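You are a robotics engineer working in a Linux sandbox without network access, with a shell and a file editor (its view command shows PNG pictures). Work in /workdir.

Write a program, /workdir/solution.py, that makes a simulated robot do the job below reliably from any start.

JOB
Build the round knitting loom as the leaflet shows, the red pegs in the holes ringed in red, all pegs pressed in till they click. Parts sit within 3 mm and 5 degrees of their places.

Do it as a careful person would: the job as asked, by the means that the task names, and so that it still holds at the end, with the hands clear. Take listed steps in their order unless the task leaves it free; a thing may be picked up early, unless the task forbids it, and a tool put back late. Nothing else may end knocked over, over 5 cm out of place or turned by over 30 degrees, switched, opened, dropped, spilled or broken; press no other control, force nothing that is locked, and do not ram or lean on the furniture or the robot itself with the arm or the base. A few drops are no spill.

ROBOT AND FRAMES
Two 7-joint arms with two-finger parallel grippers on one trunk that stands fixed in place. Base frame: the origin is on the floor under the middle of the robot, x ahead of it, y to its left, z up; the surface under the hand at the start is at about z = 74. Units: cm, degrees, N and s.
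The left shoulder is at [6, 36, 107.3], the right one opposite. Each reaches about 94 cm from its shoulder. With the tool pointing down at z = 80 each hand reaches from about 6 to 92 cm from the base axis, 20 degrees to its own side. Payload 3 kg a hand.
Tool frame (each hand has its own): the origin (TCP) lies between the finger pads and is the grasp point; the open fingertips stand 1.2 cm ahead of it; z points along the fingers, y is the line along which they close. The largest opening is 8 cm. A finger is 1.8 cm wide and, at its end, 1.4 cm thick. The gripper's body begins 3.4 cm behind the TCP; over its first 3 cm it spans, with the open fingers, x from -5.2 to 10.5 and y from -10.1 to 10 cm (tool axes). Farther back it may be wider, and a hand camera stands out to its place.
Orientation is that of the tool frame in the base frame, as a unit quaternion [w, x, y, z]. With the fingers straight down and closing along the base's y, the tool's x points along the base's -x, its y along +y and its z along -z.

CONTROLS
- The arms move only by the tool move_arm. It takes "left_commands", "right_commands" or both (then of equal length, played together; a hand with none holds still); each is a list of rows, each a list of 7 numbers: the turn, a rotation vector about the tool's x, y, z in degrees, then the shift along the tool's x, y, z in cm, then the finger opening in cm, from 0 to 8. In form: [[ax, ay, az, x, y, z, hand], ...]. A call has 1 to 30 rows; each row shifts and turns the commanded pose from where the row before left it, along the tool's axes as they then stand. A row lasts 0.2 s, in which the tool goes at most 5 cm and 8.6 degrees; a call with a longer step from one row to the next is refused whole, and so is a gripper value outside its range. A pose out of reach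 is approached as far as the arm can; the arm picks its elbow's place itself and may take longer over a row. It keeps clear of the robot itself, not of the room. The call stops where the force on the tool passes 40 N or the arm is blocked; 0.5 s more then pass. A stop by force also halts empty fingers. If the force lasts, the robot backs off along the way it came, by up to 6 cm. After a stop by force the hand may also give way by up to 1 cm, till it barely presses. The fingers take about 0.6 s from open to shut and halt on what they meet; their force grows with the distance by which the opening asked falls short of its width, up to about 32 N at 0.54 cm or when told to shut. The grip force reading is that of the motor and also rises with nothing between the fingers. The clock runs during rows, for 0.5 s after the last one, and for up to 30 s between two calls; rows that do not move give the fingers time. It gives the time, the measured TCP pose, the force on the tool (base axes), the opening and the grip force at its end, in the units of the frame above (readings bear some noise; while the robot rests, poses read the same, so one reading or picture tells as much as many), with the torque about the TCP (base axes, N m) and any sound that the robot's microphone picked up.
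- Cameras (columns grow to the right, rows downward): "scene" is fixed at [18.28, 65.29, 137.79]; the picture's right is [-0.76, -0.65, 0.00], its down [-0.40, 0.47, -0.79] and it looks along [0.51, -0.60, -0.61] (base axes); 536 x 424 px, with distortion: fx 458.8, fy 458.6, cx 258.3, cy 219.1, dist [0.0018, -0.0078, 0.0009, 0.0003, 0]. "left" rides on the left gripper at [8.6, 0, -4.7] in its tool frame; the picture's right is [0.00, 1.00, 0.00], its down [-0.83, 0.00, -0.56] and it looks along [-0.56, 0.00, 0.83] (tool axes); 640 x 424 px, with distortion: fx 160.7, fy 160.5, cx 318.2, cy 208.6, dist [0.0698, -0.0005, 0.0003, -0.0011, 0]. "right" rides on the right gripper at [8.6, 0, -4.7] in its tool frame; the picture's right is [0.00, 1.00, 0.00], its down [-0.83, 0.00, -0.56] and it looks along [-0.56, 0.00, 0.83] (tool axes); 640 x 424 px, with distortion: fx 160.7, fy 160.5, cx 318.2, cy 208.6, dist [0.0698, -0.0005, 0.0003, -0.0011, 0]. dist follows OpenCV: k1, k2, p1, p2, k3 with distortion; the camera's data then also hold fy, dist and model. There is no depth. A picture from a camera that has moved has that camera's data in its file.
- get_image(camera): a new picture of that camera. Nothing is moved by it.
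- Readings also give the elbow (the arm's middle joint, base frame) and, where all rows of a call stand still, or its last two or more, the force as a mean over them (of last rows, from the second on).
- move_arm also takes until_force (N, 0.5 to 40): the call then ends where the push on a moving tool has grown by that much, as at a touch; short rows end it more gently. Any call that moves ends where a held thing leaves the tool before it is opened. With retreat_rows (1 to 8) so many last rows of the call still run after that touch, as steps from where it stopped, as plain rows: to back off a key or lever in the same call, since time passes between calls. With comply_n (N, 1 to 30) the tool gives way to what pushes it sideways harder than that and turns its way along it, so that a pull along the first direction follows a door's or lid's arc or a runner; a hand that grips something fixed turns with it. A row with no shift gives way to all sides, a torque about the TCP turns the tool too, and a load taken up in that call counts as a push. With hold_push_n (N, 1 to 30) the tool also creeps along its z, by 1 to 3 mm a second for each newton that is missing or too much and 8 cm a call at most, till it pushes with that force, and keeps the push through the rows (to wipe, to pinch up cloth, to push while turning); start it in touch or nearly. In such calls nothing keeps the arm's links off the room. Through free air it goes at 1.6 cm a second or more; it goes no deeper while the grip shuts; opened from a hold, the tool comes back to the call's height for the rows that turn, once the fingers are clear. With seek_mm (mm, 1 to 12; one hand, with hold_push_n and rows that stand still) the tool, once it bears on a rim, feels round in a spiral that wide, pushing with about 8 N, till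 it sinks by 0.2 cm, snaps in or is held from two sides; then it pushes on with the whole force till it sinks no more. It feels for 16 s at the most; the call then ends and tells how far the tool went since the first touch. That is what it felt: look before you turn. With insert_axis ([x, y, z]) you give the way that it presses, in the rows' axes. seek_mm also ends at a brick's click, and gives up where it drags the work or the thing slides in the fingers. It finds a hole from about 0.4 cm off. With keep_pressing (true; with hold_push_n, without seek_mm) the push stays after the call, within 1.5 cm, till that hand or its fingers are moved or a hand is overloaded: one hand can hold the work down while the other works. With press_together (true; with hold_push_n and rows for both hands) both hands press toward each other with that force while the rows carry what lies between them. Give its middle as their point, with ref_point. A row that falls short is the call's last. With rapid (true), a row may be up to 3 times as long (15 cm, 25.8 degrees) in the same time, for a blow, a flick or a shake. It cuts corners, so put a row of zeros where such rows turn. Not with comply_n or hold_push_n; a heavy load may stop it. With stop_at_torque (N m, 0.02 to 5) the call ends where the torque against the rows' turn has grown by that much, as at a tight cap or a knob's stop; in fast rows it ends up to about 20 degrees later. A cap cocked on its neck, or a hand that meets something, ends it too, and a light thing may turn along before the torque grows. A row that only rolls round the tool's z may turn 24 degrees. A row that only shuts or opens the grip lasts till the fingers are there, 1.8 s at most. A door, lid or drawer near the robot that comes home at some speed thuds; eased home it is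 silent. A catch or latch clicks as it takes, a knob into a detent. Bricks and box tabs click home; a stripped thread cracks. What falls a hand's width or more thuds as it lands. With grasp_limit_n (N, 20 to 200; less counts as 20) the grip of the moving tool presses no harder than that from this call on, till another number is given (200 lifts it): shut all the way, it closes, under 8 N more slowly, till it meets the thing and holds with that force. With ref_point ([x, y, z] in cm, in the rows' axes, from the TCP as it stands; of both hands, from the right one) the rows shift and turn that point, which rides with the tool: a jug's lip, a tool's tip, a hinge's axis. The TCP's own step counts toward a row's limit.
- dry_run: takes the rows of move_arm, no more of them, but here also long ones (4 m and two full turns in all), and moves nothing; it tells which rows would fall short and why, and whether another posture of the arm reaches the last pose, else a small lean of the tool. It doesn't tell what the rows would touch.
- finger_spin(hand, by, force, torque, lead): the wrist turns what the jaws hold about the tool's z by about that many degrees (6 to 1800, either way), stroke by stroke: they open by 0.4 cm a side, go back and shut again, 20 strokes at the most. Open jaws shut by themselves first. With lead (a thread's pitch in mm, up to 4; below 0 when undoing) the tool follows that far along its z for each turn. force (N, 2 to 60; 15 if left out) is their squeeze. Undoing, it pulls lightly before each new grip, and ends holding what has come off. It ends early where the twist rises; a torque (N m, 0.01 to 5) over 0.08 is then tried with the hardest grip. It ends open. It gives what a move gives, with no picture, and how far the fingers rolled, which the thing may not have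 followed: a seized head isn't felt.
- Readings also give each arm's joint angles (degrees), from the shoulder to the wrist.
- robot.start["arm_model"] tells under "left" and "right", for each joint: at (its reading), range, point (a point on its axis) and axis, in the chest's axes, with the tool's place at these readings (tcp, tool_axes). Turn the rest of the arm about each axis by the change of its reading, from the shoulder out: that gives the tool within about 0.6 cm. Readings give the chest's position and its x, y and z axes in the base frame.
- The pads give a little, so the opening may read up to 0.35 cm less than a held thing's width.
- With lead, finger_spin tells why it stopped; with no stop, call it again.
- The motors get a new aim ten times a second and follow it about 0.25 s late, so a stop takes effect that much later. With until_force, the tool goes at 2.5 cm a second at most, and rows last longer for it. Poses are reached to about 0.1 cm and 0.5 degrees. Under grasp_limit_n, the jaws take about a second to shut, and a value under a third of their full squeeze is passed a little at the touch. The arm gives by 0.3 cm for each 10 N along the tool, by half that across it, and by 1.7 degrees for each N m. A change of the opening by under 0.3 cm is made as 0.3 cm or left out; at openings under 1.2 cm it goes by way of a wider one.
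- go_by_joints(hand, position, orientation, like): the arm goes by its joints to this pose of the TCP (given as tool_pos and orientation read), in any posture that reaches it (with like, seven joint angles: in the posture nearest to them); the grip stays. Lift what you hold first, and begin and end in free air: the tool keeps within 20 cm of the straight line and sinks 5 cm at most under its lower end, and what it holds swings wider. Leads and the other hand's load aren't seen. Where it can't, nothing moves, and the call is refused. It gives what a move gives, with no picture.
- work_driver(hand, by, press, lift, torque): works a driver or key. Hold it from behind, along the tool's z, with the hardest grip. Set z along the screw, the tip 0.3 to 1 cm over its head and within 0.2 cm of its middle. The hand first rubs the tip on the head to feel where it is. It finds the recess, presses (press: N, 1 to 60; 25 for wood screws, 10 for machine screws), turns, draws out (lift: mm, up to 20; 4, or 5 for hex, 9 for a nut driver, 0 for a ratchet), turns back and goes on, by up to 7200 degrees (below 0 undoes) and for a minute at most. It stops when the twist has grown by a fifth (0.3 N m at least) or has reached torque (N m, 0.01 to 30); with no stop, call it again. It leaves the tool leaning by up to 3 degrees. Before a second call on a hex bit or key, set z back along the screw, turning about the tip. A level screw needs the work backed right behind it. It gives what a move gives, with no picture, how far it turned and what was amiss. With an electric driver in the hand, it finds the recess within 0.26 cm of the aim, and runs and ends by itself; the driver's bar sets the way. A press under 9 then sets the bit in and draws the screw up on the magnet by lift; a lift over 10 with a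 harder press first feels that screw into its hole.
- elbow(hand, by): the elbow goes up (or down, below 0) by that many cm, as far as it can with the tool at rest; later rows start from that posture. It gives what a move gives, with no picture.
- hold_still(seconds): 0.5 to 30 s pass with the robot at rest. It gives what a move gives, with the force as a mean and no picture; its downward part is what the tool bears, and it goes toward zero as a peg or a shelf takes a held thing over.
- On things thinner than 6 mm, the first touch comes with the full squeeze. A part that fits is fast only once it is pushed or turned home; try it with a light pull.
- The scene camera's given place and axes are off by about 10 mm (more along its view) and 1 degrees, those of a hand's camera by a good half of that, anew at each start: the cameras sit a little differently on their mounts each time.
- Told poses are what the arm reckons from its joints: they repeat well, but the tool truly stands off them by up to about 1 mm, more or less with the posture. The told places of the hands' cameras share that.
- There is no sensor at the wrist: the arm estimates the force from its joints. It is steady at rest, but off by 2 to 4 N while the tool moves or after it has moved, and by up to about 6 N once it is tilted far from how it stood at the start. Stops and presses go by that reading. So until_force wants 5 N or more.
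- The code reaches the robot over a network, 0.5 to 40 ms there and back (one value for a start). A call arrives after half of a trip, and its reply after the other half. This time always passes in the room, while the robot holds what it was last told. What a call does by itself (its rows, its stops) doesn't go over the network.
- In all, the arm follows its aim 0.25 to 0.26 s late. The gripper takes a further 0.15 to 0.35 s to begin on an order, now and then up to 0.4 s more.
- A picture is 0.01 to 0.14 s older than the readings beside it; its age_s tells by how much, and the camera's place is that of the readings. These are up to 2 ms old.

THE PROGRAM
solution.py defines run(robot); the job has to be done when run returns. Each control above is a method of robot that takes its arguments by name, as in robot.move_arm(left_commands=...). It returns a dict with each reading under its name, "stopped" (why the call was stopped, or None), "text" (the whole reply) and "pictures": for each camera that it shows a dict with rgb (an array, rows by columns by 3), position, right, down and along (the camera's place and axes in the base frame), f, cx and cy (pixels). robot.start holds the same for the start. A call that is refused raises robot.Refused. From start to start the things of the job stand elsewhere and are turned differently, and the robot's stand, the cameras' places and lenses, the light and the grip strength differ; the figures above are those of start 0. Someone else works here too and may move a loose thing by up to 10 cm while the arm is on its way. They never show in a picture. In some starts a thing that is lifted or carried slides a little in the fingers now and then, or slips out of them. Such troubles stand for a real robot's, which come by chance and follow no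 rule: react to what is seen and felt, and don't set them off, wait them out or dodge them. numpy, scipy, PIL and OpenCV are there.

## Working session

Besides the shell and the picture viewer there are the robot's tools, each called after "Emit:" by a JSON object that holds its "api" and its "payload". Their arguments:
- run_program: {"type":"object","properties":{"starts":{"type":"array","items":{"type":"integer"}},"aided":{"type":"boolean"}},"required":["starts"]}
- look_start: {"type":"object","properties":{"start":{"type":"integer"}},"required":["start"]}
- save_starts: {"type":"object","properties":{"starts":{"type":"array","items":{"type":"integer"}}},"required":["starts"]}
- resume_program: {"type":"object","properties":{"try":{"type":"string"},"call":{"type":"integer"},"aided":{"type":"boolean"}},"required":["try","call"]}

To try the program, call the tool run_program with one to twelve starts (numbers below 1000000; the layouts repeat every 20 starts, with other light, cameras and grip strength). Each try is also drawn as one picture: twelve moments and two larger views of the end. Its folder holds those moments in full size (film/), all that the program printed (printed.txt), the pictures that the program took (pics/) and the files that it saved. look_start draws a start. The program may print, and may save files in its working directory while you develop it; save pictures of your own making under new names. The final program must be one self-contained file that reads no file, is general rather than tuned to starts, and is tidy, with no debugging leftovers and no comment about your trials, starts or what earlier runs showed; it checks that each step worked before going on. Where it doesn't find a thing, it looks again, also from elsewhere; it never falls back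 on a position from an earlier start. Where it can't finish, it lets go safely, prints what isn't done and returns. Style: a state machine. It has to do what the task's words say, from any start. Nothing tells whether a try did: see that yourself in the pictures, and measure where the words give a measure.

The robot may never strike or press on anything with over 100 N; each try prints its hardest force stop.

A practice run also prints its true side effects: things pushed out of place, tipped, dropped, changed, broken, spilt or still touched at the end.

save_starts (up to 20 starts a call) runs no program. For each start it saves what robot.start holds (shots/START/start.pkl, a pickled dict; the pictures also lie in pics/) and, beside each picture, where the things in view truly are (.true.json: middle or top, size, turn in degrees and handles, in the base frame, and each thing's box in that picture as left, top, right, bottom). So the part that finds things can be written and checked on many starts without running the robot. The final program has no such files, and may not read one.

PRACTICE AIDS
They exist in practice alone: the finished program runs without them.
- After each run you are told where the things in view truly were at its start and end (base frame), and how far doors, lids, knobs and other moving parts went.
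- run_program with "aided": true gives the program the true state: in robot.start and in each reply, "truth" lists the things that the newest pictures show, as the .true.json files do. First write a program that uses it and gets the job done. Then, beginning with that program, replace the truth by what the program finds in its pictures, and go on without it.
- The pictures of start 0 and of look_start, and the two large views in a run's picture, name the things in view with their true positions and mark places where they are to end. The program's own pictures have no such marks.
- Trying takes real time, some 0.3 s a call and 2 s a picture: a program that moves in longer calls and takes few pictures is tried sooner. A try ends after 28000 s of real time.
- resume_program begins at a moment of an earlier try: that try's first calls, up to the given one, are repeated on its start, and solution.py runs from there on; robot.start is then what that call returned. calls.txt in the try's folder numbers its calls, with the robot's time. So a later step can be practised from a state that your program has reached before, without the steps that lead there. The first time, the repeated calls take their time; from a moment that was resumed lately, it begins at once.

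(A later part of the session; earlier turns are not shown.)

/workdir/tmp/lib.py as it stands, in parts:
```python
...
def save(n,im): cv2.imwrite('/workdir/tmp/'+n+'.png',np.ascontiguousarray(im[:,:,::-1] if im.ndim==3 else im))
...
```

```bash
cd /workdir && sed -n 900,1400p solution.py
```

```text
                if hole is None or 4 * quarter + hole not in self.pegs:
                    marks.append(mark._replace(place=carry(RIM_SEATS[quarter], mark.place)))
        return marks + [head_mark(LOOM_PLACES[hole], colour_for(hole)) for hole in self.pegs]

    def holder_marks(self):
        return [head_mark(top, self.stock[place]) if place in self.stock else Mark(top * (1, 1, 0), 0.43, hole_shade)
                for place, top in enumerate(HOLDER_PLACES)]

    def match(self, view, pose, marks):
        """Fits a level thing that is about where it was; gives its pose, the marks that agree and those in sight."""
        relief = self.relief()
        places = carry(pose, [mark.place for mark in marks])
        steep = norm((view.eye - places)[:, :2]) < 2.2 * (view.eye - places)[:, 2]
        seen = view.sample(places[None])[1][0]
        marks = [mark for mark, place, good in zip(marks, places, steep & seen)
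                 if good and relief.in_sight(view.eye, place)]
        fitted, agreeing = fit(view, pose, marks, (0.3, 0.3, 0.05, 0, 0, 2.0), (0.6, 0.3))
        return level(*fitted[:2, 3], pose[2, 3], bearing(fitted[:, 0])), agreeing, len(marks)

    def follow_loom(self, view):
        """Brings the loom's pose up to date; tells whether the picture bears it out."""
        pose, agreeing, expected = self.match(view, self.loom, self.loom_marks())
        found = agreeing >= max(4, 0.5 * expected)
        self.loom = pose if found else self.loom
        return found

    def loom_is_gone(self, view):
        """Whether a picture that shows little of the loom speaks against its being where it was."""
        _, agreeing, expected = self.match(view, self.loom, self.loom_marks())
        return expected >= 5 and agreeing < 0.41 * expected

    def follow_holder(self, view):
        pose, agreeing, expected = self.match(view, self.holder, self.holder_marks())
        found = agreeing >= max(4, 0.5 * expected)
        self.holder = pose if found else self.holder
        return found

    def find_loom(self, view, near, reach):
        """Finds the loom anew, as far as it is built."""
        layers = mark_layers(self.loom_marks(), RING_Z)
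        if self.rims:
            reds = [carry(RIM_SEATS[quarter], RIM_MARKS[0].place + circle(0.85, 8)) for quarter in self.rims]
            layers.append((RING_Z + RIM_HEIGHT, redness, np.vstack(reds), 0.2))
        alike = 22.5 if not self.rims else 90.0 if len(self.rims) == 4 and len(self.pegs) in (0, 4, 16) else 360.0
        yaws = bearing(self.loom[:, 0]) + np.arange(-alike / 2, alike / 2, 1.5)
        score, x, y, yaw = search(view, layers, near, reach, yaws, 0.14)
        before, self.loom = self.loom, level(x, y, RING_Z, yaw)
        if score < 0.5 or not self.follow_loom(view):
            self.loom = before
            return False
        if not self.rims:
            self.loom = along_grain([view], self.loom)
        return True

    def fit_loose_rim(self, view, guess):
        """Fits a rim that lies anyhow, but as flat on the mat or the table where its place and the picture allow."""
        slacks = (0.8, 0.45, 0.3)
        fits = [fit(view, guess, RIM_MARKS, (0.5, 0.5, 0.5, 5, 5, 3), slacks)]
        ray = fits[0][0][:3, 3] - view.eye
        for base, least, most in ((MAT_Z, 0.85, 1.0), (TABLE_Z, 0.0, 0.03)):
            flat = level(*(view.eye + ray * (base + RIM_HEIGHT - view.eye[2]) / ray[2]), bearing(fits[0][0][:, 0]))
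            on_mat = np.all(np.abs(carry(inverse(self.mat) @ flat, RIM_TOP)[:, :2]) < MAT_HALF, axis=1)
            if least <= on_mat.mean() <= most and norm((flat - self.loom)[:2, 3]) > 17:
                fits.insert(0, fit(view, flat, RIM_MARKS, (0.5, 0.5, 0, 0, 0, 3), slacks))
        return max(fits, key=lambda entry: entry[1])

    def note_rims(self, view, near, reach):
        """Brings the lists of the loose and the seated rims up to date with a picture."""
        relief = self.relief()
        for rim in find_rims(view, near, reach):
            away, quarter = min((self.off_seat(rim, quarter), quarter) for quarter in range(4))
            if away < 0.35 and red_side_up(view, rim):
                self.rims.add(quarter)
            elif (away > 1.5 or quarter not in self.rims) and relief.in_sight(view.eye, rim[:3, 3] + 6 * UP):
                rim, _ = self.fit_loose_rim(view, rim)
                self.loose_rims = [rim] + [other for other in self.loose_rims if norm((rim - other)[:3, 3]) > 3.5]

    def note_strays(self, views, near):
        """Adds the pegs that lie about near a place, as some pictures show them, to the list of the strays."""
        standing = [self.in_holder(place) for place in self.stock] + [self.in_loom(hole) for hole in self.pegs]
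        for view in views:
            view.hide(self.leaflet_points()[::3], 8)
            for peg in standing:
                view.hide(carry(peg, np.vstack([PEG_HEAD, PEG.body[PEG.body[:, 2] > PEG_STEM - PEG_LENGTH]])), 3)
            for quarter in self.rims:
                view.hide(carry(self.seat(quarter), RIM_MARKS[0].place + circle(0.85, 16)), 3)
        for colour in self.missing():
            for cloud in [cloud for cloud in carve(views, colour, near, 15) if cloud[:, 0].mean() > self.edge][:3]:
                pose, contrast = peg_in_cloud(views, cloud)
                if contrast > 0.44 and all(norm((pose - stray.pose)[:3, 3]) > 2.5 for stray in self.strays):
                    self.strays.append(Stray(colour, pose))


def find_holder(view, near, reach):
    """The pose of the peg holder, by its outline and then by its pegs and empty holes, or None."""
    slab = find_slab(view, HOLDER_HALF, HOLDER_Z, near, reach)
    if slab is None:
        return None
    layers = [(HOLDER_PEG_TOP - HEAD_DEPTH, head_evidence, HOLDER_PLACES, 1.0),
              (HOLDER_Z, hole_evidence, HOLDER_PLACES, 1.0)]
    score, x, y, yaw = search(view, layers, slab[:3, 3], 2.0, bearing(slab[:, 0]) + np.arange(-8, 8.1), 0.1)
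    return level(x, y, HOLDER_Z, yaw)


def head_colour(view, pose, top):
    """The colour of the peg whose head is at a place, or None if no head shows there."""
    tone, _ = view.sample(carry(pose, top + circle(0.3, 8))[None])
    colour = "red" if redness(tone).mean() > 0.5 else "white"
    bright = colour == "red" or whiteness(tone).mean() > 0.5
    return colour if bright and spot(view, pose, head_mark(top, colour), 0.35) is not None else None


def looks_home(view, loom, hole):
    """Whether a picture shows a head of the right colour over a hole, no higher than that of a seated peg."""
    mark = head_mark(LOOM_PLACES[hole], colour_for(hole))
    seated, higher = view.project(carry(loom, [mark.place, mark.place + UP]))
    rising, pixel = higher - seated, spot(view, loom, mark, 0.7)
    if pixel is None or norm(rising) < 4.0 or head_colour(view, loom, LOOM_PLACES[hole]) != colour_for(hole):
        return False
    return (pixel - seated) @ rising / (rising @ rising) < 0.15


def mark_layers(marks, base):
    """Layers for a search, from the marks of a level thing."""
    groups = collections.defaultdict(list)
    for mark in marks:
        evidence = hole_evidence if mark.shade is hole_shade else head_evidence
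        groups[base + round(mark.place[2], 1), evidence].append(mark.place)
    return [(*key, np.array(places), len(places) / len(marks)) for key, places in groups.items()]


# ---------------------------------------------------------------- planning

def viewpoint(arm, relief, target, height, back, turned=0.0):
    """A pose that puts the camera above a target and behind it, as near as the arm can."""
    hand, heading = hand_points(arm.opening), bearing(target - SHOULDER[arm.side])
    options = itertools.product(range(0, 37, 2), (0, 20, -20, 40, -40), (0, 5, 10))
    for farther, swerve, higher in sorted(options, key=lambda option: option[0] + abs(option[1]) / 4 + option[2]):
        yaw = heading + turned + swerve
        axes = tool_axes(yaw, CAMERA_TILT - 8 - math.degrees(math.atan2(back + farther, height + higher)))
        pose = frame(target + polar(-back - farther, yaw, height + higher) - axes @ CAMERA_PLACE, axes)
        if arm.reaches(pose, 1.5) and relief.clearance(pose, hand) > 2.5:
            return pose
    return None


def route(arm, relief, goal, points):
    """Poses that lead the hand up, across and down to a goal, within reach and without touching anything."""
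    def raised(pose, z, back=0.0):
        return shifted(pose, (-back, 0, max(z - pose[2, 3], 0)))

    best = (-np.inf, None)
    for back, lift in sorted(itertools.product((0, 8, 16), range(0, 23, 2)), key=sum):
        z = min(arm.aim[2, 3], goal[2, 3]) + lift
        corners = [raised(arm.aim, z), raised(arm.aim, z, back), raised(goal, z, back), raised(goal, z)]
        room = min(min(relief.clearance(pose, points), spare_reach(arm.side, pose) + 0.3)
                   for start, end in zip(corners, corners[1:]) for pose in arm.path(start, end, 1.0))
        best = max(best, (room, corners + [goal]), key=lambda entry: entry[0])
        if room > 0.6:
            break
    poses = [arm.aim] + best[1]
    return [pose for before, pose in zip(poses, poses[1:]) if not np.allclose(before, pose)] or [goal]


def loom_site(bench):
    """The nearest place for the loom at which the arms can work on it, or None if it is at one."""
    centre = bench.loom[:3, 3]
    sites = centre + square_grid(24, 0.5).reshape(-1, 3)
    relief = bench.relief(loom=False)
    stretch = {side: norm((sites - shoulder)[:, :2]) + HOLE_CIRCLE - FLAT_REACH for side, shoulder in SHOULDER.items()}
    needs = {"rims": [stretch["left"], HAND_ROOM - relief.room(sites, RING_Z + 4.0)],
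             "pegs": [stretch["right"], HAND_ROOM - relief.room(sites, SEATED_PEG_TOP + 0.8)]}
    trouble = sum(np.maximum(lack, 0) for lack in needs[bench.phase()])
    later = sum(np.maximum(lack, 0) for lack in needs["pegs"])
    fits = (relief.room(sites, TABLE_Z + 0.5) > RING_RADII[1] + 2.0) & (sites[:, 0] > bench.edge + RING_RADII[1] + 0.5)
    way = relief.room(centre + np.linspace(0, 1, 12)[:, None, None] * (sites - centre), TABLE_Z + 0.5)
    fits &= way.min(0) >= min(RING_RADII[1] + 0.5, way[0, 0] - 0.2)
    cost = 30 * trouble + 4 * later + norm(sites - centre) + 1e3 * ~fits
    best, here = cost.argmin(), len(sites) // 2
    gain = trouble[here] - trouble[best] if fits[best] else 0.0
    return sites[best] if gain > (2.5 if bench.pegs else 0.5) else None


def plan_slide(arm, bench, site):
    """A grip across the ring's wall that is free and in reach all along the way to a site."""
    relief, around = bench.relief(), bench.relief(loom=False)
    hand, way = hand_points(RING.opening), site - bench.loom[:3, 3]
    options = []
    for angle, flip, lean in itertools.product(range(0, 360, 15), (90, -90), (0, 12, -12)):
        pose = frame(bench.loom[:3, 3] + polar(np.mean(RING_RADII), angle, 0.15), tool_axes(angle + flip, lean))
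        poses = [shifted(pose, share * way) for share in np.linspace(0, 1, 8)]
        free = relief.clearance(pose, hand) > 0.2 and all(around.clearance(pose, hand) > 0.2 for pose in poses)
        if free and all(arm.reaches(pose) for pose in poses):
            ahead = polar(1.0, angle) @ way / norm(way)
            options.append((abs(lean) / 10 - ahead + abs(twist_of(arm.side, pose)) / 200, pose))
    return min(options, key=lambda option: option[0])[1] if options else None


RimGrip = collections.namedtuple("RimGrip", "cost first settled")


def rim_grips():
    """Ways to hold a rim across its wall, the plainest first, as tool poses in the rim's frame.

    The fingers shut at the first pose, which may be rolled; the rim then settles squarely between them.
    A grip is awkward if it is far from plain, or if the camera sees the rim's holes at too flat an angle.
    """
    stances = [*itertools.product(range(-40, 41, 8), (0, 7, -7), [0.0]), *itertools.product((0, 8, -8), [0], [0.4])]
    grips = []
    alongs = (0, 10, -10, 20, -20, 28, -28, 34, -34)
    for along, flip, (lean, roll, shallow) in itertools.product(alongs, (90, -90), stances):
        z = 0.3 + shallow - RIM_HEIGHT + 1.2 * math.cos(math.radians(lean)) + 0.9 * abs(math.sin(math.radians(lean)))
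        place = polar(HOLE_CIRCLE - 0.03, along, z + abs(roll) * 0.03) - (HOLE_CIRCLE, 0, 0)
        settled = frame(place, tool_axes(along + flip, lean))
        eye = carry(settled, CAMERA_PLACE)
        in_view = sum(norm(mark.place - eye) < 4 * eye[2] for mark in RIM_MARKS) >= 5
        cost = abs(along) / 10 + abs(lean) / 8 + abs(roll) / 2 + 3 * shallow + (0 if in_view else AWKWARD)
        grips.append(RimGrip(cost, nudged(settled, (0, 0, 0, roll, 0, 0)), settled))
    return sorted(grips, key=lambda grip: grip.cost)


def can_work(arm, relief, pose, hand):
    """Whether the hand gets to a pose from above, and away again.

    An empty hand plans with some slack, since a part never sits in the fingers quite as planned.
    """
    slack = 0.4 if arm.part else 0.0
    poses = [shifted(pose, rise * UP) for rise in (0.0, 2.0, 5.0)]
    return (all(arm.reaches(pose, 0.8 - slack) for pose in poses)
            and all(relief.clearance(pose, hand) > 0.1 - slack for pose in poses))


def plan_quarter(arm, bench, relief, grip):
    """The farthest free quarter on which a rim can be seated by a grip, or None."""
    quarters = sorted(set(range(4)) - bench.rims, key=lambda quarter: -bench.seat(quarter)[0, 3])
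    hand = hand_points(RIM.opening)
    return next((quarter for quarter in quarters if can_work(arm, relief, bench.seat(quarter) @ grip, hand)), None)


def plan_rim(arm, bench):
    """Which rim to take next and by which of the grips, or None; best is a grip that also seats it."""
    hand, relief, grips = hand_points(RIM.opening), bench.relief(), rim_grips()
    lowest, plan = np.inf, None
    on_loom = [rim for rim in bench.loose_rims if norm((rim - bench.loom)[:2, 3]) < 15 and rim[2, 3] > RING_Z + 0.6]
    rims = sorted(on_loom or bench.loose_rims, key=lambda rim: norm(rim[:3, 3] - SHOULDER[arm.side]))
    for order, rim in enumerate(rims):
        around = bench.relief(but=rim)
        for grip in itertools.takewhile(lambda grip: grip.cost + order / 2 < lowest, grips):
            if can_work(arm, around, rim @ grip.first, hand):
                quarter = plan_quarter(arm, bench, relief, grip.settled)
                onward = 20 if quarter is None else abs(twist_of(arm.side, bench.seat(quarter) @ grip.settled)
                                                        - twist_of(arm.side, rim @ grip.first)) / 300
                if grip.cost + order / 2 + onward < lowest:
                    lowest, plan = grip.cost + order / 2 + onward, (rim, grip)
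    return plan


def plan_drag(arm, bench, rim):
    """A pose at which the shut fingertips rest on a rim, or None."""
    relief, hand = bench.relief(but=rim), hand_points(0.0)
    heading = bearing(rim[:3, 3] - SHOULDER[arm.side])
    places = carry(rim, polar(HOLE_CIRCLE, [0, 17, -17, 28, -28, 39, -39]) - (HOLE_CIRCLE, 0, 0))
    for place, lean, turned in itertools.product(places, (0, 15, 30, 42), (180, 0, 90, -90, 45, -45, 135, -135)):
        pose = frame(place, tool_axes(heading + turned, lean)) @ frame((0.9 if lean else 0.0, 0, -1.2))
        if arm.reaches(pose, 0.5) and relief.clearance(pose, hand) > 0.5:
            return pose
    return None


def plan_handover(giver, taker, bench):
    """A pose that shows the underside of the rim in one hand to the other hand, and a grip for that, or None.

    The hands face each other, both with the camera on the robot's side, as the wrists allow it.
    """
    relief, hand, held = bench.relief(), hand_points(RIM.opening), inverse(giver.in_hand)
    axes = turn((-90, 0, 0)) @ turn((0, 0, -tilt_and_yaw(held)[1]))
    shown = frame((bench.edge + 13, 0, TABLE_Z + 20), axes) @ OTHER_FACE
    taken = carry(OTHER_FACE, held[:3, 3])
    grips = [grip.settled for grip in rim_grips()
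             if grip.cost < AWKWARD and norm((grip.settled[:3, 3] - taken)[:2]) > 4.0
             and (shown @ grip.settled)[0, 0] < 0 and can_work(taker, relief, shown @ grip.settled, hand)]
    if not grips or not can_work(giver, relief, shown @ OTHER_FACE @ held, hand):
        return None
    return shown, next((grip for grip in grips if plan_quarter(taker, bench, relief, grip) is not None), grips[0])


def plan_rim_rest(arm, bench):
    """A free place, on the mat or else on the table, at which the rim in the hand can be laid down, or None."""
    relief, hand = bench.relief(), hand_points(RIM.opening)
    footprint = np.vstack([RIM_TOP + (x, 0, -RIM_HEIGHT) for x in (-2.6, 0, 2.6)])
    on_mat = carry(bench.mat, sheet((-7, 9), (-2, 2), 2.0, RIM_HEIGHT))
    on_table = sheet((bench.edge + 9, bench.edge + 33), (-12, 24), 3.0, TABLE_Z + RIM_HEIGHT)
    for sites in (on_mat, on_table):
        for yaw, site in itertools.product((0, 180, 30, -30, 150, -150, 60, -60, 120, -120, 90, -90), sites):
            rim = level(*site, bearing(bench.mat[:, 0]) + yaw)
            if relief.clearance(rim, footprint) > -0.1 and can_work(arm, relief, arm.carrying(rim), hand):
                return rim
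    return None


def peg_yaws(arm, relief, top, grip, carrying):
    """The yaws at which the hand can work on an upright peg, each with a cost.

    A peg that is to be taken should be in sight; one that is carried should have no other behind its tip.
    """
    hand, wide = hand_points(PEG.opening), hand_points(PEG.opening + 1.0)
    beside_tip = [(0, y, -depth) for y in (-0.9, -0.4, 0.4, 0.9) for depth in (4.5, 5.5, 6.5, 7.3)]
    costs = {}
    for yaw in range(0, 360, 10):
        peg = level(*top[:3, 3], yaw)
        if not can_work(arm, relief, peg @ grip, hand):
            continue
        raised = shifted(peg, PEG_HOVER * UP)
        eye = carry(raised @ grip, CAMERA_PLACE)
        if carrying:
            behind = [eye + ray * (peg[2, 3] - 4.0 - eye[2]) / ray[2] for ray in carry(raised, beside_tip) - eye]
            hidden = 3 * np.mean([not relief.in_sight(eye, point) for point in behind]) ** 0.5
        else:
            hidden = 2 * (not relief.in_sight(eye, peg[:3, 3]))
        twist = abs(twist_of(arm.side, peg @ grip) - twist_of(arm.side, arm.pose))
        cramped = int(relief.clearance(peg @ grip, wide) < 0.1) + int(spare_twist(arm.side, peg @ grip) < 25)
        costs[yaw] = hidden + cramped + twist / 200
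    return costs


def plan_peg(arm, bench, colour):
    """Which peg of the holder to take, at which yaw and by which grip, so that it also goes into its hole."""
    places = sorted((place for place in bench.stock if bench.stock[place] == colour),
                    key=lambda place: norm(bench.in_holder(place)[:3, 3] - SHOULDER[arm.side]))
    for lean in (0, 5, 9, 14, 20, 26):
        grip = frame(-PEG_GRIP_DEPTH * UP, tool_axes(0, lean))
        if peg_yaws(arm, bench.relief(), bench.in_loom(bench.next_hole(colour)), grip, True):
            for place in places:
                yaws = peg_yaws(arm, bench.relief(but_place=place), bench.in_holder(place), grip, False)
                if yaws:
                    return place, min(yaws, key=yaws.get), grip
    return None


def plan_stow(arm, bench, grip):
    """An empty place of the holder and a yaw at which a peg can be stood in it by a grip, or None."""
    relief, hand = bench.relief(), hand_points(PEG.opening)
    options = []
    for place, yaw in itertools.product(set(range(16)) - set(bench.stock), range(0, 360, 10)):
        pose = bench.in_holder(place, yaw) @ grip
        if can_work(arm, relief, pose, hand):
            ahead = (pose[:3, 3] - SHOULDER[arm.side]) * (1, 1, 0)
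            outward = pose[:3, 2] @ ahead / norm(ahead)
            options.append((abs(twist_of(arm.side, pose)) / 400 - outward, place, yaw))
    return min(options)[1:] if options else None


def plan_stray(arm, bench, stray):
    """A grip on a fallen peg by which it can also be stood in the holder, or None."""
    def cost(lean, roll, depth, shallow):
        return lean / 20 + abs(roll) / 15 + abs(depth - 2.2) + 4 * shallow

    relief, hand = bench.relief(but=stray), hand_points(PEG.opening)
    options = itertools.product((0, 20, 35, 50, 60, 70, 78), range(-90, 91, 15), (2.2, 1.7, 3.0), (0.0, 0.25))
    for lean, roll, depth, shallow in sorted(options, key=lambda option: cost(*option)):
        out = (0.8 + shallow) * math.sin(math.radians(lean))
        grip = level(0, 0, -depth, roll) @ frame((out, 0, 0), tool_axes(0, lean))
        pose = stray.pose @ grip
        if pose[2, 2] < -0.7 and can_work(arm, relief, pose, hand) and plan_stow(arm, bench, grip):
            return grip
    return None


# ---------------------------------------------------------------- the state machine

State = enum.Enum("State", """SURVEY CHOOSE CALIBRATE FIND_LOOM SLIDE_LOOM
                              FIND_RIMS PICK_RIM TURN_RIM SEAT_RIM LAY_RIM DRAG_RIM
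                              FIND_PEGS PICK_PEG SEAT_PEG FREE_PEG PRESS_PEG FIND_STRAY PICK_STRAY STOW_PEG
                              INSPECT GIVE_UP FINISH END""")


class Job:
    """Each state is a method that does one step, checks it and names the next state."""

    def __init__(self, robot):
        self.robot = robot
        self.left, self.right = Arm(robot, "left"), Arm(robot, "right")
        self.bench = Bench()
        self.arm = None  # the working arm
        self.overview = None  # a picture of the whole table
        self.loom_lost = False  # whether the loom has to be looked for
        self.sited = set()  # the phases for which the loom's place is settled
        self.colour = None  # of the peg that is being worked on
        self.spill = None  # where a part last left the fingers
        self.searched = False  # whether fallen pegs have been looked for since then
        self.presses = collections.Counter()  # extra presses for each hole
        self.visits = collections.Counter()  # of each state since the loom last grew

    def run(self):
        """Steps through the states; gives up when one comes round too often without the loom growing."""
        state, best = State.SURVEY, 0
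        while state is not State.END:
            built = len(self.bench.rims) + len(self.bench.pegs)
            if built > best:
                best = built
                self.visits.clear()
            self.visits[state] += 1
            if self.visits[state] > PATIENCE and state is not State.CHOOSE:
                state = State.GIVE_UP
            try:
                state = getattr(self, state.name.lower())()
            except self.robot.Refused:
                state = {State.GIVE_UP: State.FINISH, State.FINISH: State.END}.get(state, State.GIVE_UP)
        self.report()

    def report(self):
        """Prints what isn't done."""
        bench = self.bench
        undone = {"rims are not seated": 4 - len(bench.rims), "pegs are not in the loom": 16 - len(bench.pegs),
                  "pegs are not clicked home": len(bench.doubtful())}
        lines = [f"{count} {what}" for what, count in undone.items() if count]
        print("Not done: " + "; ".join(lines) + "." if lines else "Done: the loom is built.")

    # ------------------------------------------------------------ helpers shared by the states

    def use(self, arm):
        """Makes an arm the working one, with the other out of its way."""
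        if arm is not self.arm:
            self.arm = self.left if arm is self.right else self.right
            self.travel(self.arm.rest)
            self.arm = arm
        return arm

    def swerve(self, state):
        """A direction to look from, another one each time that a state comes round."""
        return (0, 40, -40)[(self.visits[state] - 1) % 3]

    def places_around(self, *centres):
        """Places of the table at which to search, beginning where a part was last lost."""
        offsets = np.vstack([np.zeros(3), circle(16, 6)])
        places = [np.array([*centre[:2], MAT_Z]) + offset
                  for centre in (self.spill, *centres) if centre is not None for offset in offsets]
        return [place for place in places if 0 < place[0] - self.bench.edge < 44]

    def travel(self, goal, opening=None):
        """Takes the working hand and its part to a pose in free air; tells whether both got there."""
        arm = self.arm
        points = hand_points(max(arm.gap, opening or 0))
        if arm.part:
            points = np.vstack([points, carry(arm.in_hand, arm.part.body)])
        for _ in range(3):
            if arm.part and not arm.holds(arm.part):
                break
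            if arm.move(*route(arm, self.bench.relief(), goal, points), opening=opening):
                return not arm.part or arm.holds(arm.part)
            if arm.stopped:
                arm.rise(2.0)
        return False

    def look_at(self, target, height, back=4.0, turned=0.0):
        """A picture of a place from above, or None if the arm cannot get there."""
        arm = self.arm
        pose = viewpoint(arm, self.bench.relief(), np.asarray(target, float), height, back, turned)
        if pose is None or not self.travel(pose):
            return None
        view = arm.look()
        if arm.part:
            view.hide(carry(view.tool @ arm.in_hand, arm.part.body))
        return view

    def take(self, part, pose, way_in):
        """Comes down on a grip and shuts the fingers; tells whether they hold the part."""
        arm = self.arm
        arm.move(shifted(pose, way_in), pace=2.0, opening=part.opening, until_force=10)
        if not arm.stopped:
            arm.move(pose, pace=0.5, until_force=9)
        if norm((arm.pose - pose)[:3, 3]) < 0.3:
            arm.grip(0)
            if arm.holds(part):
                arm.part = part
                return True
            arm.release(part.opening)
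        arm.move(shifted(arm.pose, 2 * way_in), pace=2.0)
        return False

    def let_go(self, rise):
        self.arm.release(self.arm.part.opening)
        self.arm.rise(rise, pace=2.5)

    def lost_part(self):
        """Tells whether the part has slipped out of the fingers, and if so opens them."""
        if self.arm.holds(self.arm.part):
            return False
        self.spill, self.searched = self.arm.pose[:3, 3], False
        self.let_go(3.0)
        return True

    def stray_plan(self):
        """A fallen peg that can be taken, with the arm and the grip for it, or None."""
        plans = ((stray, arm, plan_stray(arm, self.bench, stray))
                 for stray in self.bench.strays for arm in (self.right, self.left))
        return next((plan for plan in plans if plan[2] is not None), None)

    def read_overview(self):
        """Finds the furniture and the bare ring in the picture of the whole table."""
        bench, view = self.bench, self.overview
```

```bash
cd /workdir && cat > tmp/ends.py <<'EOF'
import glob, sys, json, numpy as np
from PIL import Image, ImageDraw
runs = sorted(glob.glob(sys.argv[1]))
tiles=[]
for r in runs:
    p = sorted(glob.glob(r+'/pics/*_right.png'))[-1]
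    im = Image.open(p).convert('RGB')
    w,h = im.size
    im = im.crop((w//2-130, 40, w//2+130, 300)).resize((440,440), Image.LANCZOS)
    ImageDraw.Draw(im).text((4,4), r.split('/')[-1], fill=(255,255,0))
    tiles.append(im)
W=4
sheet = Image.new('RGB',(440*W,440*((len(tiles)+W-1)//W)))
for i,t in enumerate(tiles): sheet.paste(t,(440*(i%W),440*(i//W)))
sheet.save(sys.argv[2])
EOF
python tmp/ends.py 'runs/034_*' tmp/ends034.png
```

```text
(no output)
```

View /workdir/tmp/ends034.png

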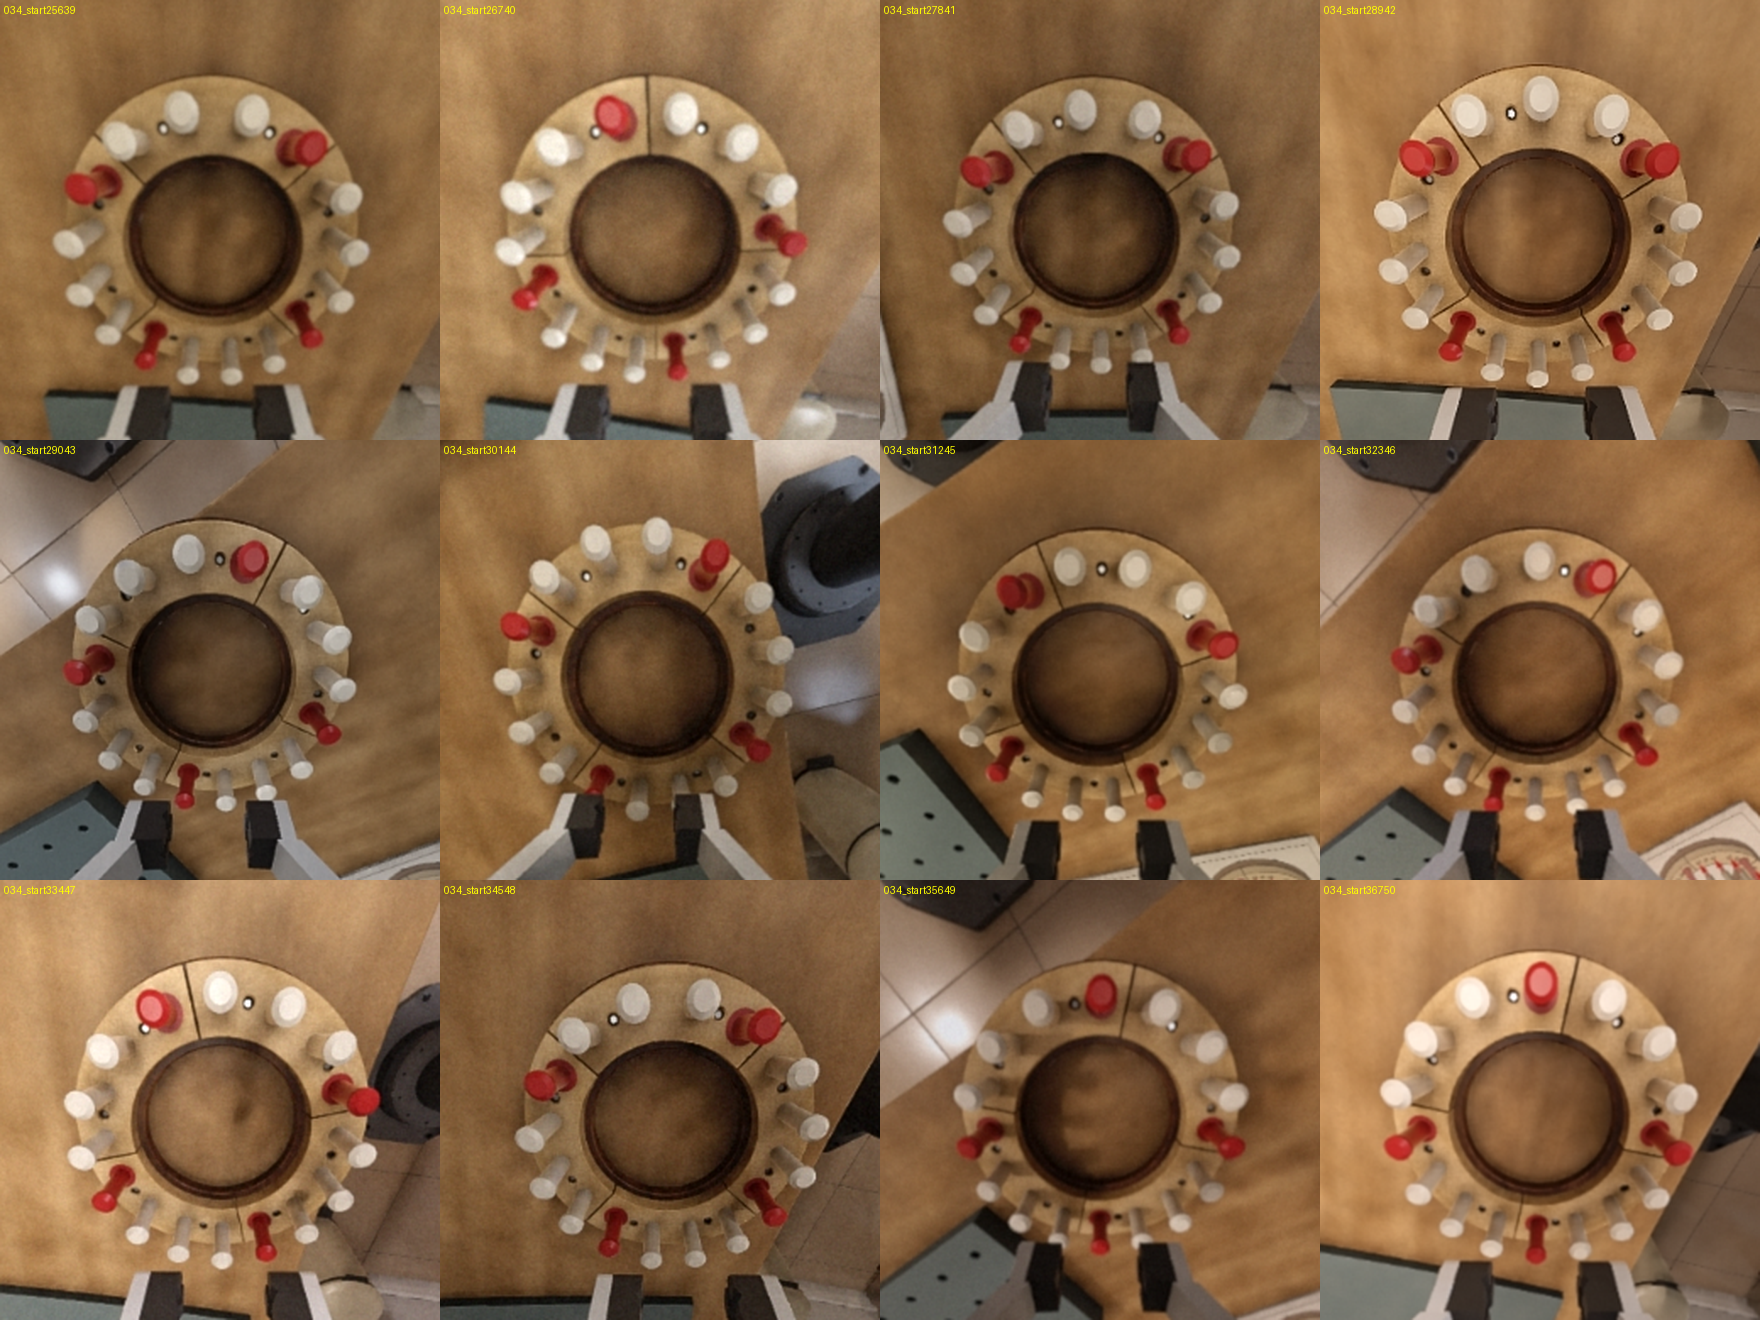

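```bash
cd /workdir && sed -n 1400,1876p solution.py
```

```text
        bench, view = self.bench, self.overview
        mat = find_slab(view, MAT_HALF, MAT_Z, *MAT_AREA)
        holder = find_holder(view, *HOLDER_AREA)
        centre = find_ring(view, *RING_AREA)
        if centre is None or mat is None or holder is None:
            return False
        bench.mat, bench.holder, bench.leaflet = mat, holder, find_leaflet(view)
        if not self.left.calibrated:
            bench.loom = frame(centre)
        kit = [carry(mat, rectangle(*MAT_HALF)), carry(holder, rectangle(*HOLDER_HALF)), centre + circle(9, 16)]
        bench.edge = find_table_edge(view, np.vstack(kit)[:, 0].min())
        return True

    def measure_rim(self):
        """Sees how the rim sits in the fingers, where it may have slid; gives the picture and whether it showed."""
        arm = self.arm
        view = arm.look()
        guesses = [view.tool @ arm.in_hand @ frame(-slid * UP) for slid in (0.0, 0.35, 0.7)]
        rim, agreeing = max((fit(view, guess, RIM_MARKS, (0.3, 0.4, 0.25, 2, 2, 3), (0.8, 0.4, 0.3))
                             for guess in guesses), key=lambda entry: entry[1])
        if agreeing >= 4 and norm((rim - guesses[0])[:3, 3]) < 1.3:
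            arm.in_hand = inverse(view.tool) @ rim
        view.hide(carry(view.tool @ arm.in_hand, RIM.body))
        return view, agreeing >= 3

    def measure_peg(self):
        """Sees how the peg sits in the fingers, where it mostly slides lengthwise; gives the picture."""
        arm = self.arm
        view = arm.look()
        peg, _ = fit_peg([view], view.tool @ arm.in_hand, (0.5, 0.15, 1.0, 1, 8, 0), (0.04, 0.1, 0.5, 0.5, 0.6, 1))
        arm.in_hand = inverse(view.tool) @ peg
        view.hide(carry(peg, PEG.body))
        return view

    def enter(self, home):
        """Lowers the peg's tip into the hole under a pose; tells whether it is in, else it is lifted again."""
        arm = self.arm
        arm.move(arm.carrying(shifted(home, 3.1 * UP)), pace=2.0)
        arm.aim = arm.pose
        arm.move(*(arm.carrying(shifted(home, up * UP)) for up in (2.9, 1.0)), pace=0.3, until_force=10)
        if arm.height_over(home) > PEG_STEM - 0.7:
            arm.seek()
        if arm.height_over(home) < PEG_STEM - 0.6 and arm.holds(PEG):
            return True
        arm.rise(3.0)
        return False

    # ------------------------------------------------------------ states: the table and the ring

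    def survey(self):
        """Looks over the whole table."""
        arm = self.use(self.left)
        axes = tool_axes(0, -8)
        eye = np.array([40.0, 8.0 + 0.3 * self.swerve(State.SURVEY), 112.0])
        self.travel(frame(eye - axes @ CAMERA_PLACE, axes))
        self.overview = arm.look()
        return State.CHOOSE if self.read_overview() else State.SURVEY

    def choose(self):
        """Takes the steps in the leaflet's order."""
        bench = self.bench
        if not self.left.calibrated:
            return State.CALIBRATE
        if self.loom_lost:
            return State.FIND_LOOM
        if self.arm.part:
            return State.SEAT_PEG
        if bench.phase() not in self.sited:
            return State.SLIDE_LOOM
        if not self.right.calibrated:
            return State.CALIBRATE
        if bench.phase() == "rims":
            counted = len(bench.rims) + len(bench.loose_rims) >= 4 or self.visits[State.FIND_RIMS] > 1
            return State.PICK_RIM if bench.loose_rims and counted else State.FIND_RIMS
        if any(self.presses[hole] < 3 for hole in bench.doubtful()):
            return State.PRESS_PEG
        if not bench.wanted():
            return State.INSPECT
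        if None in bench.stock.values():
            return State.FIND_PEGS
        at_hand = set(bench.wanted()) & set(bench.stock.values())
        if self.stray_plan():
            return State.PICK_STRAY
        if bench.missing() and not (self.searched and at_hand):
            return State.FIND_STRAY
        self.colour = min(at_hand)
        return State.PICK_PEG

    def calibrate(self):
        """Learns from the bare ring how a hand's camera sits, and where the ring is."""
        arm = self.use(self.right if self.left.calibrated else self.left)
        bench, views, poses = self.bench, [], []
        for turned, height, back in ((0, 20, 3), (65, 15, 8), (-65, 15, 8)):
            view = self.look_at(bench.loom[:3, 3], height, back, turned + self.swerve(State.CALIBRATE) / 4)
            pose = view and sight_ring(view, bench.loom[:3, 3], bearing((poses or [bench.loom])[0][:, 0]))
            if pose is None:
                return State.SURVEY if arm is self.left else State.FIND_LOOM
            views.append(view)
            poses.append(pose)
        result = calibrate(views, poses)
        if result is None:
            return State.CALIBRATE
        arm.mount, ring = result
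        arm.calibrated = True
        self.place_loom(along_grain(views, ring))
        if arm is self.left:
            self.overview.remount(arm.mount)
            self.read_overview()
        return State.CHOOSE

    def place_loom(self, pose):
        """Notes where the loom is; if it has been moved, its site has to be judged anew."""
        if norm((pose - self.bench.loom)[:3, 3]) > 1.0:
            self.sited.clear()
        self.bench.loom, self.loom_lost = pose, False

    def find_loom(self):
        """Looks for a loom that is no longer where it was."""
        arm, bench = self.use(self.arm if self.arm.calibrated else self.left), self.bench
        before = bench.loom
        for turned, offset in ((0, (0, 0, 0)), (40, (0, 9, 0)), (-40, (0, -9, 0)), (0, (-9, 0, 0))):
            near = before[:3, 3] + offset
            view = self.look_at(near, 24, turned=turned + self.swerve(State.FIND_LOOM))
            if arm.part and self.lost_part():
                bench.forget_stock()
            if view and bench.find_loom(view, near, 14):
                found, bench.loom = bench.loom, before
                self.place_loom(found)
                return State.CHOOSE
        return State.FIND_LOOM

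    def slide_loom(self):
        """Draws the loom to where the arms have reach and room for the next step, if it is not there."""
        bench = self.bench
        site = loom_site(bench) if bench.wanted() and self.visits[State.SLIDE_LOOM] < 6 else None
        pose = None if site is None else plan_slide(self.left, bench, site)
        if pose is None:
            self.sited.add(bench.phase())
            return State.CHOOSE
        arm, grip = self.use(self.left), inverse(bench.loom) @ pose
        if not self.travel(shifted(pose, 9 * UP), RING.opening):
            return State.SLIDE_LOOM
        if not bench.follow_loom(arm.look()) or not self.take(RING, bench.loom @ grip, 3.5 * UP):
            return State.FIND_LOOM
        start = arm.pose
        arm.move(shifted(bench.loom @ grip, site - bench.loom[:3, 3]), pace=1.0, until_force=20)
        bench.loom = shifted(bench.loom, (arm.pose - start)[:3, 3] * (1, 1, 0))
        self.let_go(9.0)
        return State.SLIDE_LOOM if bench.follow_loom(arm.look()) else State.FIND_LOOM

    # ------------------------------------------------------------ states: the rims

    def find_rims(self):
        """Looks for the loose rims: on the mat first, then all round."""
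        self.use(self.left)
        bench = self.bench
        bench.loose_rims = []
        places = [*carry(bench.mat, [(-5, 0, 0), (13, 0, 0)]), *self.places_around(bench.mat[:3, 3], bench.loom[:3, 3])]
        for count, place in enumerate(places):
            view = self.look_at(place, 19, turned=self.swerve(State.FIND_RIMS))
            if view:
                bench.note_rims(view, place, 16)
            if count and len(bench.loose_rims) + len(bench.rims) >= 4:
                break
        return State.CHOOSE

    def pick_rim(self):
        """Takes a loose rim; one that is held awkwardly is first laid down for a better grip."""
        arm, bench = self.use(self.left), self.bench
        plan = plan_rim(arm, bench)
        if plan is None or (plan[1].cost >= AWKWARD and self.visits[State.PICK_RIM] % 4 == 0):
            return State.DRAG_RIM
        noted, grip = plan
        if not self.travel(shifted(noted @ grip.first, 6.5 * UP), RIM.opening):
            return State.FIND_RIMS
        view = arm.look()
        rim, agreeing = bench.fit_loose_rim(view, noted)
        bench.loose_rims = [other for other in bench.loose_rims if other is not noted]
        if agreeing < (5 if grip.cost < AWKWARD else 4):
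            bench.note_rims(view, noted[:3, 3], 12)
            return State.CHOOSE
        if not arm.reaches(rim @ grip.first, 0.2):
            bench.loose_rims.append(rim)
            return State.PICK_RIM
        if not self.take(RIM, rim @ grip.first, 2.6 * rim[:3, 2]):
            return State.FIND_RIMS
        arm.in_hand = inverse(grip.settled)
        if grip.cost >= AWKWARD and self.visits[State.LAY_RIM] < 3:
            return State.LAY_RIM
        if not self.measure_rim()[1] and self.visits[State.PICK_RIM] < 3:
            self.let_go(6.0)
            return State.FIND_RIMS
        arm.rise(3.0)
        return State.SEAT_RIM if red_side_up(view, rim) else State.TURN_RIM

    def turn_rim(self):
        """Passes a rim that lay upside down to the right hand, which takes it by its red side."""
        giver, taker = self.left, self.right
        plan = plan_handover(giver, taker, self.bench)
        if plan is None or not self.travel(giver.carrying(plan[0] @ OTHER_FACE)):
            return State.FIND_RIMS if self.lost_part() else State.LAY_RIM
        self.measure_rim()
        rim, grip = giver.pose @ giver.in_hand @ OTHER_FACE, plan[1]
        self.arm = taker
        if self.travel(shifted(rim @ grip, 6.5 * rim[:3, 2]), RIM.opening):
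            view = taker.look()
            rim, agreeing = fit(view, rim, RIM_MARKS, (0.3, 0.3, 0.3, 2, 2, 2), (0.6, 0.3))
            if agreeing >= 4 and red_side_up(view, rim) and self.take(RIM, rim @ grip, 2.6 * rim[:3, 2]):
                taker.in_hand = inverse(grip)
                giver.release(RIM.opening)
                giver.move(shifted(giver.pose, -8 * rim[:3, 2]), pace=2.0)
                self.arm = giver
                self.use(taker)
                return State.SEAT_RIM
        self.use(giver)
        return State.LAY_RIM

    def seat_rim(self):
        """Carries the rim in the hand low to its quarter, lifts it for a look and lowers it onto its two dowels."""
        arm, bench = self.arm, self.bench
        quarter = plan_quarter(arm, bench, bench.relief(), inverse(arm.in_hand))
        if quarter is None:
            return State.LAY_RIM

        def over(out, up):
            return arm.carrying(bench.seat(quarter) @ frame((out, 0, up)))

        self.travel(over(0.5, 3.2))
        for up, in_place in ((9.0, bench.follow_loom), (3.2, lambda view: not bench.loom_is_gone(view))):
            if not self.travel(over(0.5, up)):
                return State.FIND_RIMS if self.lost_part() else State.SEAT_RIM
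            if not in_place(self.measure_rim()[0]):
                self.loom_lost = True
                return State.LAY_RIM
        out = 0.3 if bench.rims & {(quarter - 1) % 4, (quarter + 1) % 4} else 0.0
        arm.move(over(out, 2.2), over(out, 1.4), over(0, 1.4), over(0, -0.3), pace=0.3, until_force=18)
        if arm.height_over(bench.seat(quarter)) > 0.5:
            arm.seek()
        if arm.height_over(bench.seat(quarter)) > 0.6:
            arm.rise(3.0)
            return State.SEAT_RIM
        self.let_go(9.0)
        view = arm.look()
        bench.rims.add(quarter)
        self.loom_lost = not bench.follow_loom(view)
        rim, agreeing = fit(view, bench.seat(quarter), RIM_MARKS, (0.3, 0.3, 0.3, 1, 1, 2), (0.6, 0.3))
        if self.loom_lost or agreeing < 4 or bench.off_seat(rim, quarter) > 0.35 or not red_side_up(view, rim):
            bench.rims.remove(quarter)
        return State.CHOOSE

    def lay_rim(self):
        """Lays the rim in the hand down, and keeps it low on the way."""
        arm, bench = self.arm, self.bench
        rest = plan_rim_rest(arm, bench)
        if rest is None:
            return State.GIVE_UP
        if not self.travel(arm.carrying(shifted(rest, 1.6 * UP))):
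            return State.FIND_RIMS if self.lost_part() else State.LAY_RIM
        self.measure_rim()
        arm.move(arm.carrying(shifted(rest, -0.5 * UP)), pace=0.5, until_force=7)
        bench.loose_rims.append(rest)
        self.let_go(6.0)
        return State.CHOOSE

    def drag_rim(self):
        """Draws a rim that offers no good grip toward the mat, with the shut fingertips on its top."""
        arm, bench = self.use(self.left), self.bench
        noted = bench.loose_rims[self.visits[State.DRAG_RIM] % len(bench.loose_rims)]
        pose = plan_drag(arm, bench, noted)
        if pose is None or not self.travel(shifted(pose, 4 * UP), 0.0):
            return State.FIND_RIMS
        rim, agreeing = bench.fit_loose_rim(arm.look(), noted)
        if agreeing >= 3:
            arm.move(shifted(pose, (rim - noted)[:3, 3] - UP), pace=0.4, until_force=7)
            way = (bench.mat - rim)[:3, 3] * (1, 1, 0)
            if arm.stopped:
                pressing = shifted(arm.pose, -0.2 * UP)
                arm.move(pressing, shifted(pressing, way * min(1.0, 5.0 / norm(way))), pace=0.7)
            arm.rise(4.0)
        return State.FIND_RIMS

    # ------------------------------------------------------------ states: the pegs

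    def find_pegs(self):
        """Finds the holder, and which of its places hold a peg of which colour."""
        self.use(self.right)
        bench, holder, stock = self.bench, None, {}
        bench.forget_stock()
        for turned in (0, 70, -70):
            centre = bench.holder[:3, 3]
            view = self.look_at(centre, 23, 2, turned + self.swerve(State.FIND_PEGS) / 2)
            if view and holder is None:
                holder = find_holder(view, centre, 13)
            if view and holder is not None:
                seen = {place: head_colour(view, holder, top) for place, top in enumerate(HOLDER_PLACES)}
                stock.update({place: colour for place, colour in seen.items() if colour})
                if len(stock) + len(bench.pegs) >= 16:
                    break
        if holder is None:
            return State.FIND_PEGS
        bench.holder, bench.stock = holder, stock
        return State.CHOOSE

    def pick_peg(self):
        """Draws a peg of the colour that is due out of the holder."""
        arm, bench = self.use(self.right), self.bench
        plan = plan_peg(arm, bench, self.colour)
        if plan is None:
            return State.FIND_PEGS
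        place, yaw, grip = plan
        if not self.travel(shifted(bench.in_holder(place, yaw) @ grip, PEG_HOVER * UP), PEG.opening):
            return State.FIND_PEGS
        view = arm.look()
        if not bench.follow_holder(view):
            return State.FIND_PEGS
        if head_colour(view, bench.holder, HOLDER_PLACES[place]) not in (self.colour, None):
            return State.FIND_PEGS
        peg = bench.in_holder(place, yaw)
        if not self.take(PEG, peg @ grip, 3.8 * UP):
            return State.FIND_PEGS
        del bench.stock[place]
        arm.in_hand = inverse(arm.pose) @ peg
        arm.in_hand[1, 3] = 0.0
        arm.move(shifted(peg @ grip, 3 * UP), pace=1.0)
        return State.SEAT_PEG

    def seat_peg(self):
        """Puts the peg in the hand into its hole and presses it till it clicks."""
        arm, bench = self.arm, self.bench
        hole = bench.next_hole(self.colour)
        yaws = peg_yaws(arm, bench.relief(), bench.in_loom(hole), inverse(arm.in_hand), True)
        if not yaws or self.visits[State.SEAT_PEG] % 4 == 0:
            return State.STOW_PEG
        yaw = min(yaws, key=yaws.get)
        if not self.travel(arm.carrying(shifted(bench.in_loom(hole, yaw), PEG_HOVER * UP))):
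            return State.FIND_PEGS if self.lost_part() else State.SEAT_PEG
        if not bench.follow_loom(self.measure_peg()):
            return State.FIND_LOOM
        home, clicks = bench.in_loom(hole, yaw), arm.clicks
        if not self.enter(home):
            return State.SEAT_PEG
        down = shifted(arm.aim, -arm.height_over(home) * UP)
        for beyond in (0.6, 1.5):
            if arm.clicks == clicks:
                arm.move(shifted(down, -beyond * UP), pace=0.3, until_force=24)
        bench.pegs.add(hole)
        if arm.clicks > clicks:
            bench.clicked.add(hole)
        if arm.pose[2, 3] > AT_HEAD_Z:
            return State.FREE_PEG
        self.let_go(4.5)
        return State.CHOOSE

    def free_peg(self):
        """Lets go of a peg that has slid in the fingers up to its head, whose edge can stay wedged in a finger.

        The head is free once the open hand can sink; till then the hand bears on it and rocks.
        """
        arm = self.arm
        arm.release(PEG.opening)
        low = frame((*arm.pose[:2, 3], AT_HEAD_Z - 0.6), arm.pose[:3, :3])
        arm.move(low, pace=0.4, until_force=25)
        if arm.pose[2, 3] > AT_HEAD_Z:
            rock = np.array([0, 0, 0, self.swerve(State.FREE_PEG) / 10, 6, 0])
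            arm.move(nudged(low, rock), nudged(low, -rock), low, pace=0.5, until_force=25)
        if arm.pose[2, 3] > AT_HEAD_Z:
            return State.FREE_PEG
        arm.rise(5.0, pace=2.5)
        return State.CHOOSE

    def press_peg(self):
        """Presses a peg that may not be home, with the shut fingers on its head, and feels how high it stands."""
        arm, bench = self.use(self.right), self.bench
        hole = min(bench.doubtful(), key=lambda hole: self.presses[hole])
        grip = frame(1.2 * UP, tool_axes(0))
        yaws = peg_yaws(arm, bench.relief(), bench.in_loom(hole), shifted(grip, 0.3 * UP), False)
        yaw = min(yaws, key=yaws.get, default=0.0)
        if not self.travel(shifted(bench.in_loom(hole, yaw) @ grip, 6 * UP), 0.0):
            return State.PRESS_PEG
        if not bench.follow_loom(arm.look()):
            return State.FIND_LOOM
        touching, clicks = bench.in_loom(hole, yaw) @ grip, arm.clicks
        arm.move(shifted(touching, 2.8 * UP), shifted(touching, -1.0 * UP), pace=0.3, until_force=28)
        height = (arm.pose - touching)[2, 3]
        self.presses[hole] += 1
        if height < 0.25:
            bench.proud.discard(hole)
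        if arm.clicks > clicks:
            bench.clicked.add(hole)
        elif height < -0.6:
            bench.pegs.remove(hole)
            bench.clicked.discard(hole)
            del self.presses[hole]
        arm.move(shifted(touching, 4 * UP), pace=2.0)
        return State.CHOOSE

    def find_stray(self):
        """Looks for the pegs that have fallen, at each place from three sides."""
        self.use(self.right)
        bench = self.bench
        bench.strays, self.searched = [], True
        for place in self.places_around(bench.holder[:3, 3], bench.loom[:3, 3]):
            views = [self.look_at(place, 19, 9, turned + self.swerve(State.FIND_STRAY) / 2) for turned in (-65, 0, 65)]
            views = [view for view in views if view]
            if any(bench.loom_is_gone(view) for view in views):
                return State.FIND_LOOM
            bench.note_strays(views, place)
            if len(bench.strays) + len(bench.stock) + len(bench.pegs) >= 16:
                return State.CHOOSE
        return State.FIND_PEGS

    def pick_stray(self):
        """Takes a fallen peg, with whichever hand can also stand it in the holder."""
        stray, arm, grip = self.stray_plan()
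        self.use(arm)
        pose = stray.pose @ grip
        arrived = self.travel(shifted(pose, 5 * UP), PEG.opening)
        self.bench.strays = [other for other in self.bench.strays if other is not stray]
        self.colour, self.spill, self.searched = stray.colour, pose[:3, 3], False
        if not arrived or not self.take(PEG, pose, 2.5 * UP):
            return State.CHOOSE
        arm.in_hand = inverse(grip)
        arm.rise(3.0)
        return State.STOW_PEG

    def stow_peg(self):
        """Stands the peg in the hand in the holder, to take it again by a plain grip."""
        arm, bench = self.arm, self.bench
        plan = plan_stow(arm, bench, inverse(arm.in_hand))
        if plan is None:
            return State.GIVE_UP
        if not self.travel(arm.carrying(shifted(bench.in_holder(*plan), PEG_HOVER * UP))):
            return State.FIND_PEGS if self.lost_part() else State.STOW_PEG
        bench.follow_holder(self.measure_peg())
        if not self.enter(bench.in_holder(*plan)):
            return State.STOW_PEG
        self.let_go(6.0)
        return State.FIND_PEGS

    # ------------------------------------------------------------ states: the end

    def inspect(self):
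        """Checks from above the colour and the height of every peg that has not been felt with the fingertips."""
        bench = self.bench
        unseen = {hole for hole in bench.pegs if not self.presses[hole]}
        for turned, back in ((0, 0), (65, 7), (-65, 7), (30, 3), (-30, 3)):
            view = self.look_at(bench.loom[:3, 3], 21, back, turned + self.swerve(State.INSPECT) / 2)
            if not view or not bench.follow_loom(view):
                return State.FIND_LOOM
            unseen -= {hole for hole in unseen if looks_home(view, bench.loom, hole)}
            if not unseen:
                return State.FINISH
        bench.proud |= unseen
        return State.CHOOSE

    def give_up(self):
        """Puts down what is still in the hand."""
        arm = self.arm
        if arm.part is RIM:
            self.lay_rim()
        elif arm.part is PEG:
            self.stow_peg()
        if arm.part:
            over_mat = self.bench.mat[:3, 3] + 10 * UP
            self.travel(frame(over_mat if arm is self.left else self.bench.loom[:3, 3] + 14 * UP, arm.pose[:3, :3]))
            arm.move(frame((*arm.pose[:2, 3], TABLE_Z), arm.pose[:3, :3]), pace=0.5, until_force=7)
            self.let_go(8.0)
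        return State.FINISH

    def finish(self):
        """Takes the hand clear."""
        self.travel(self.arm.rest)
        return State.END


def run(robot):
    Job(robot).run()
```

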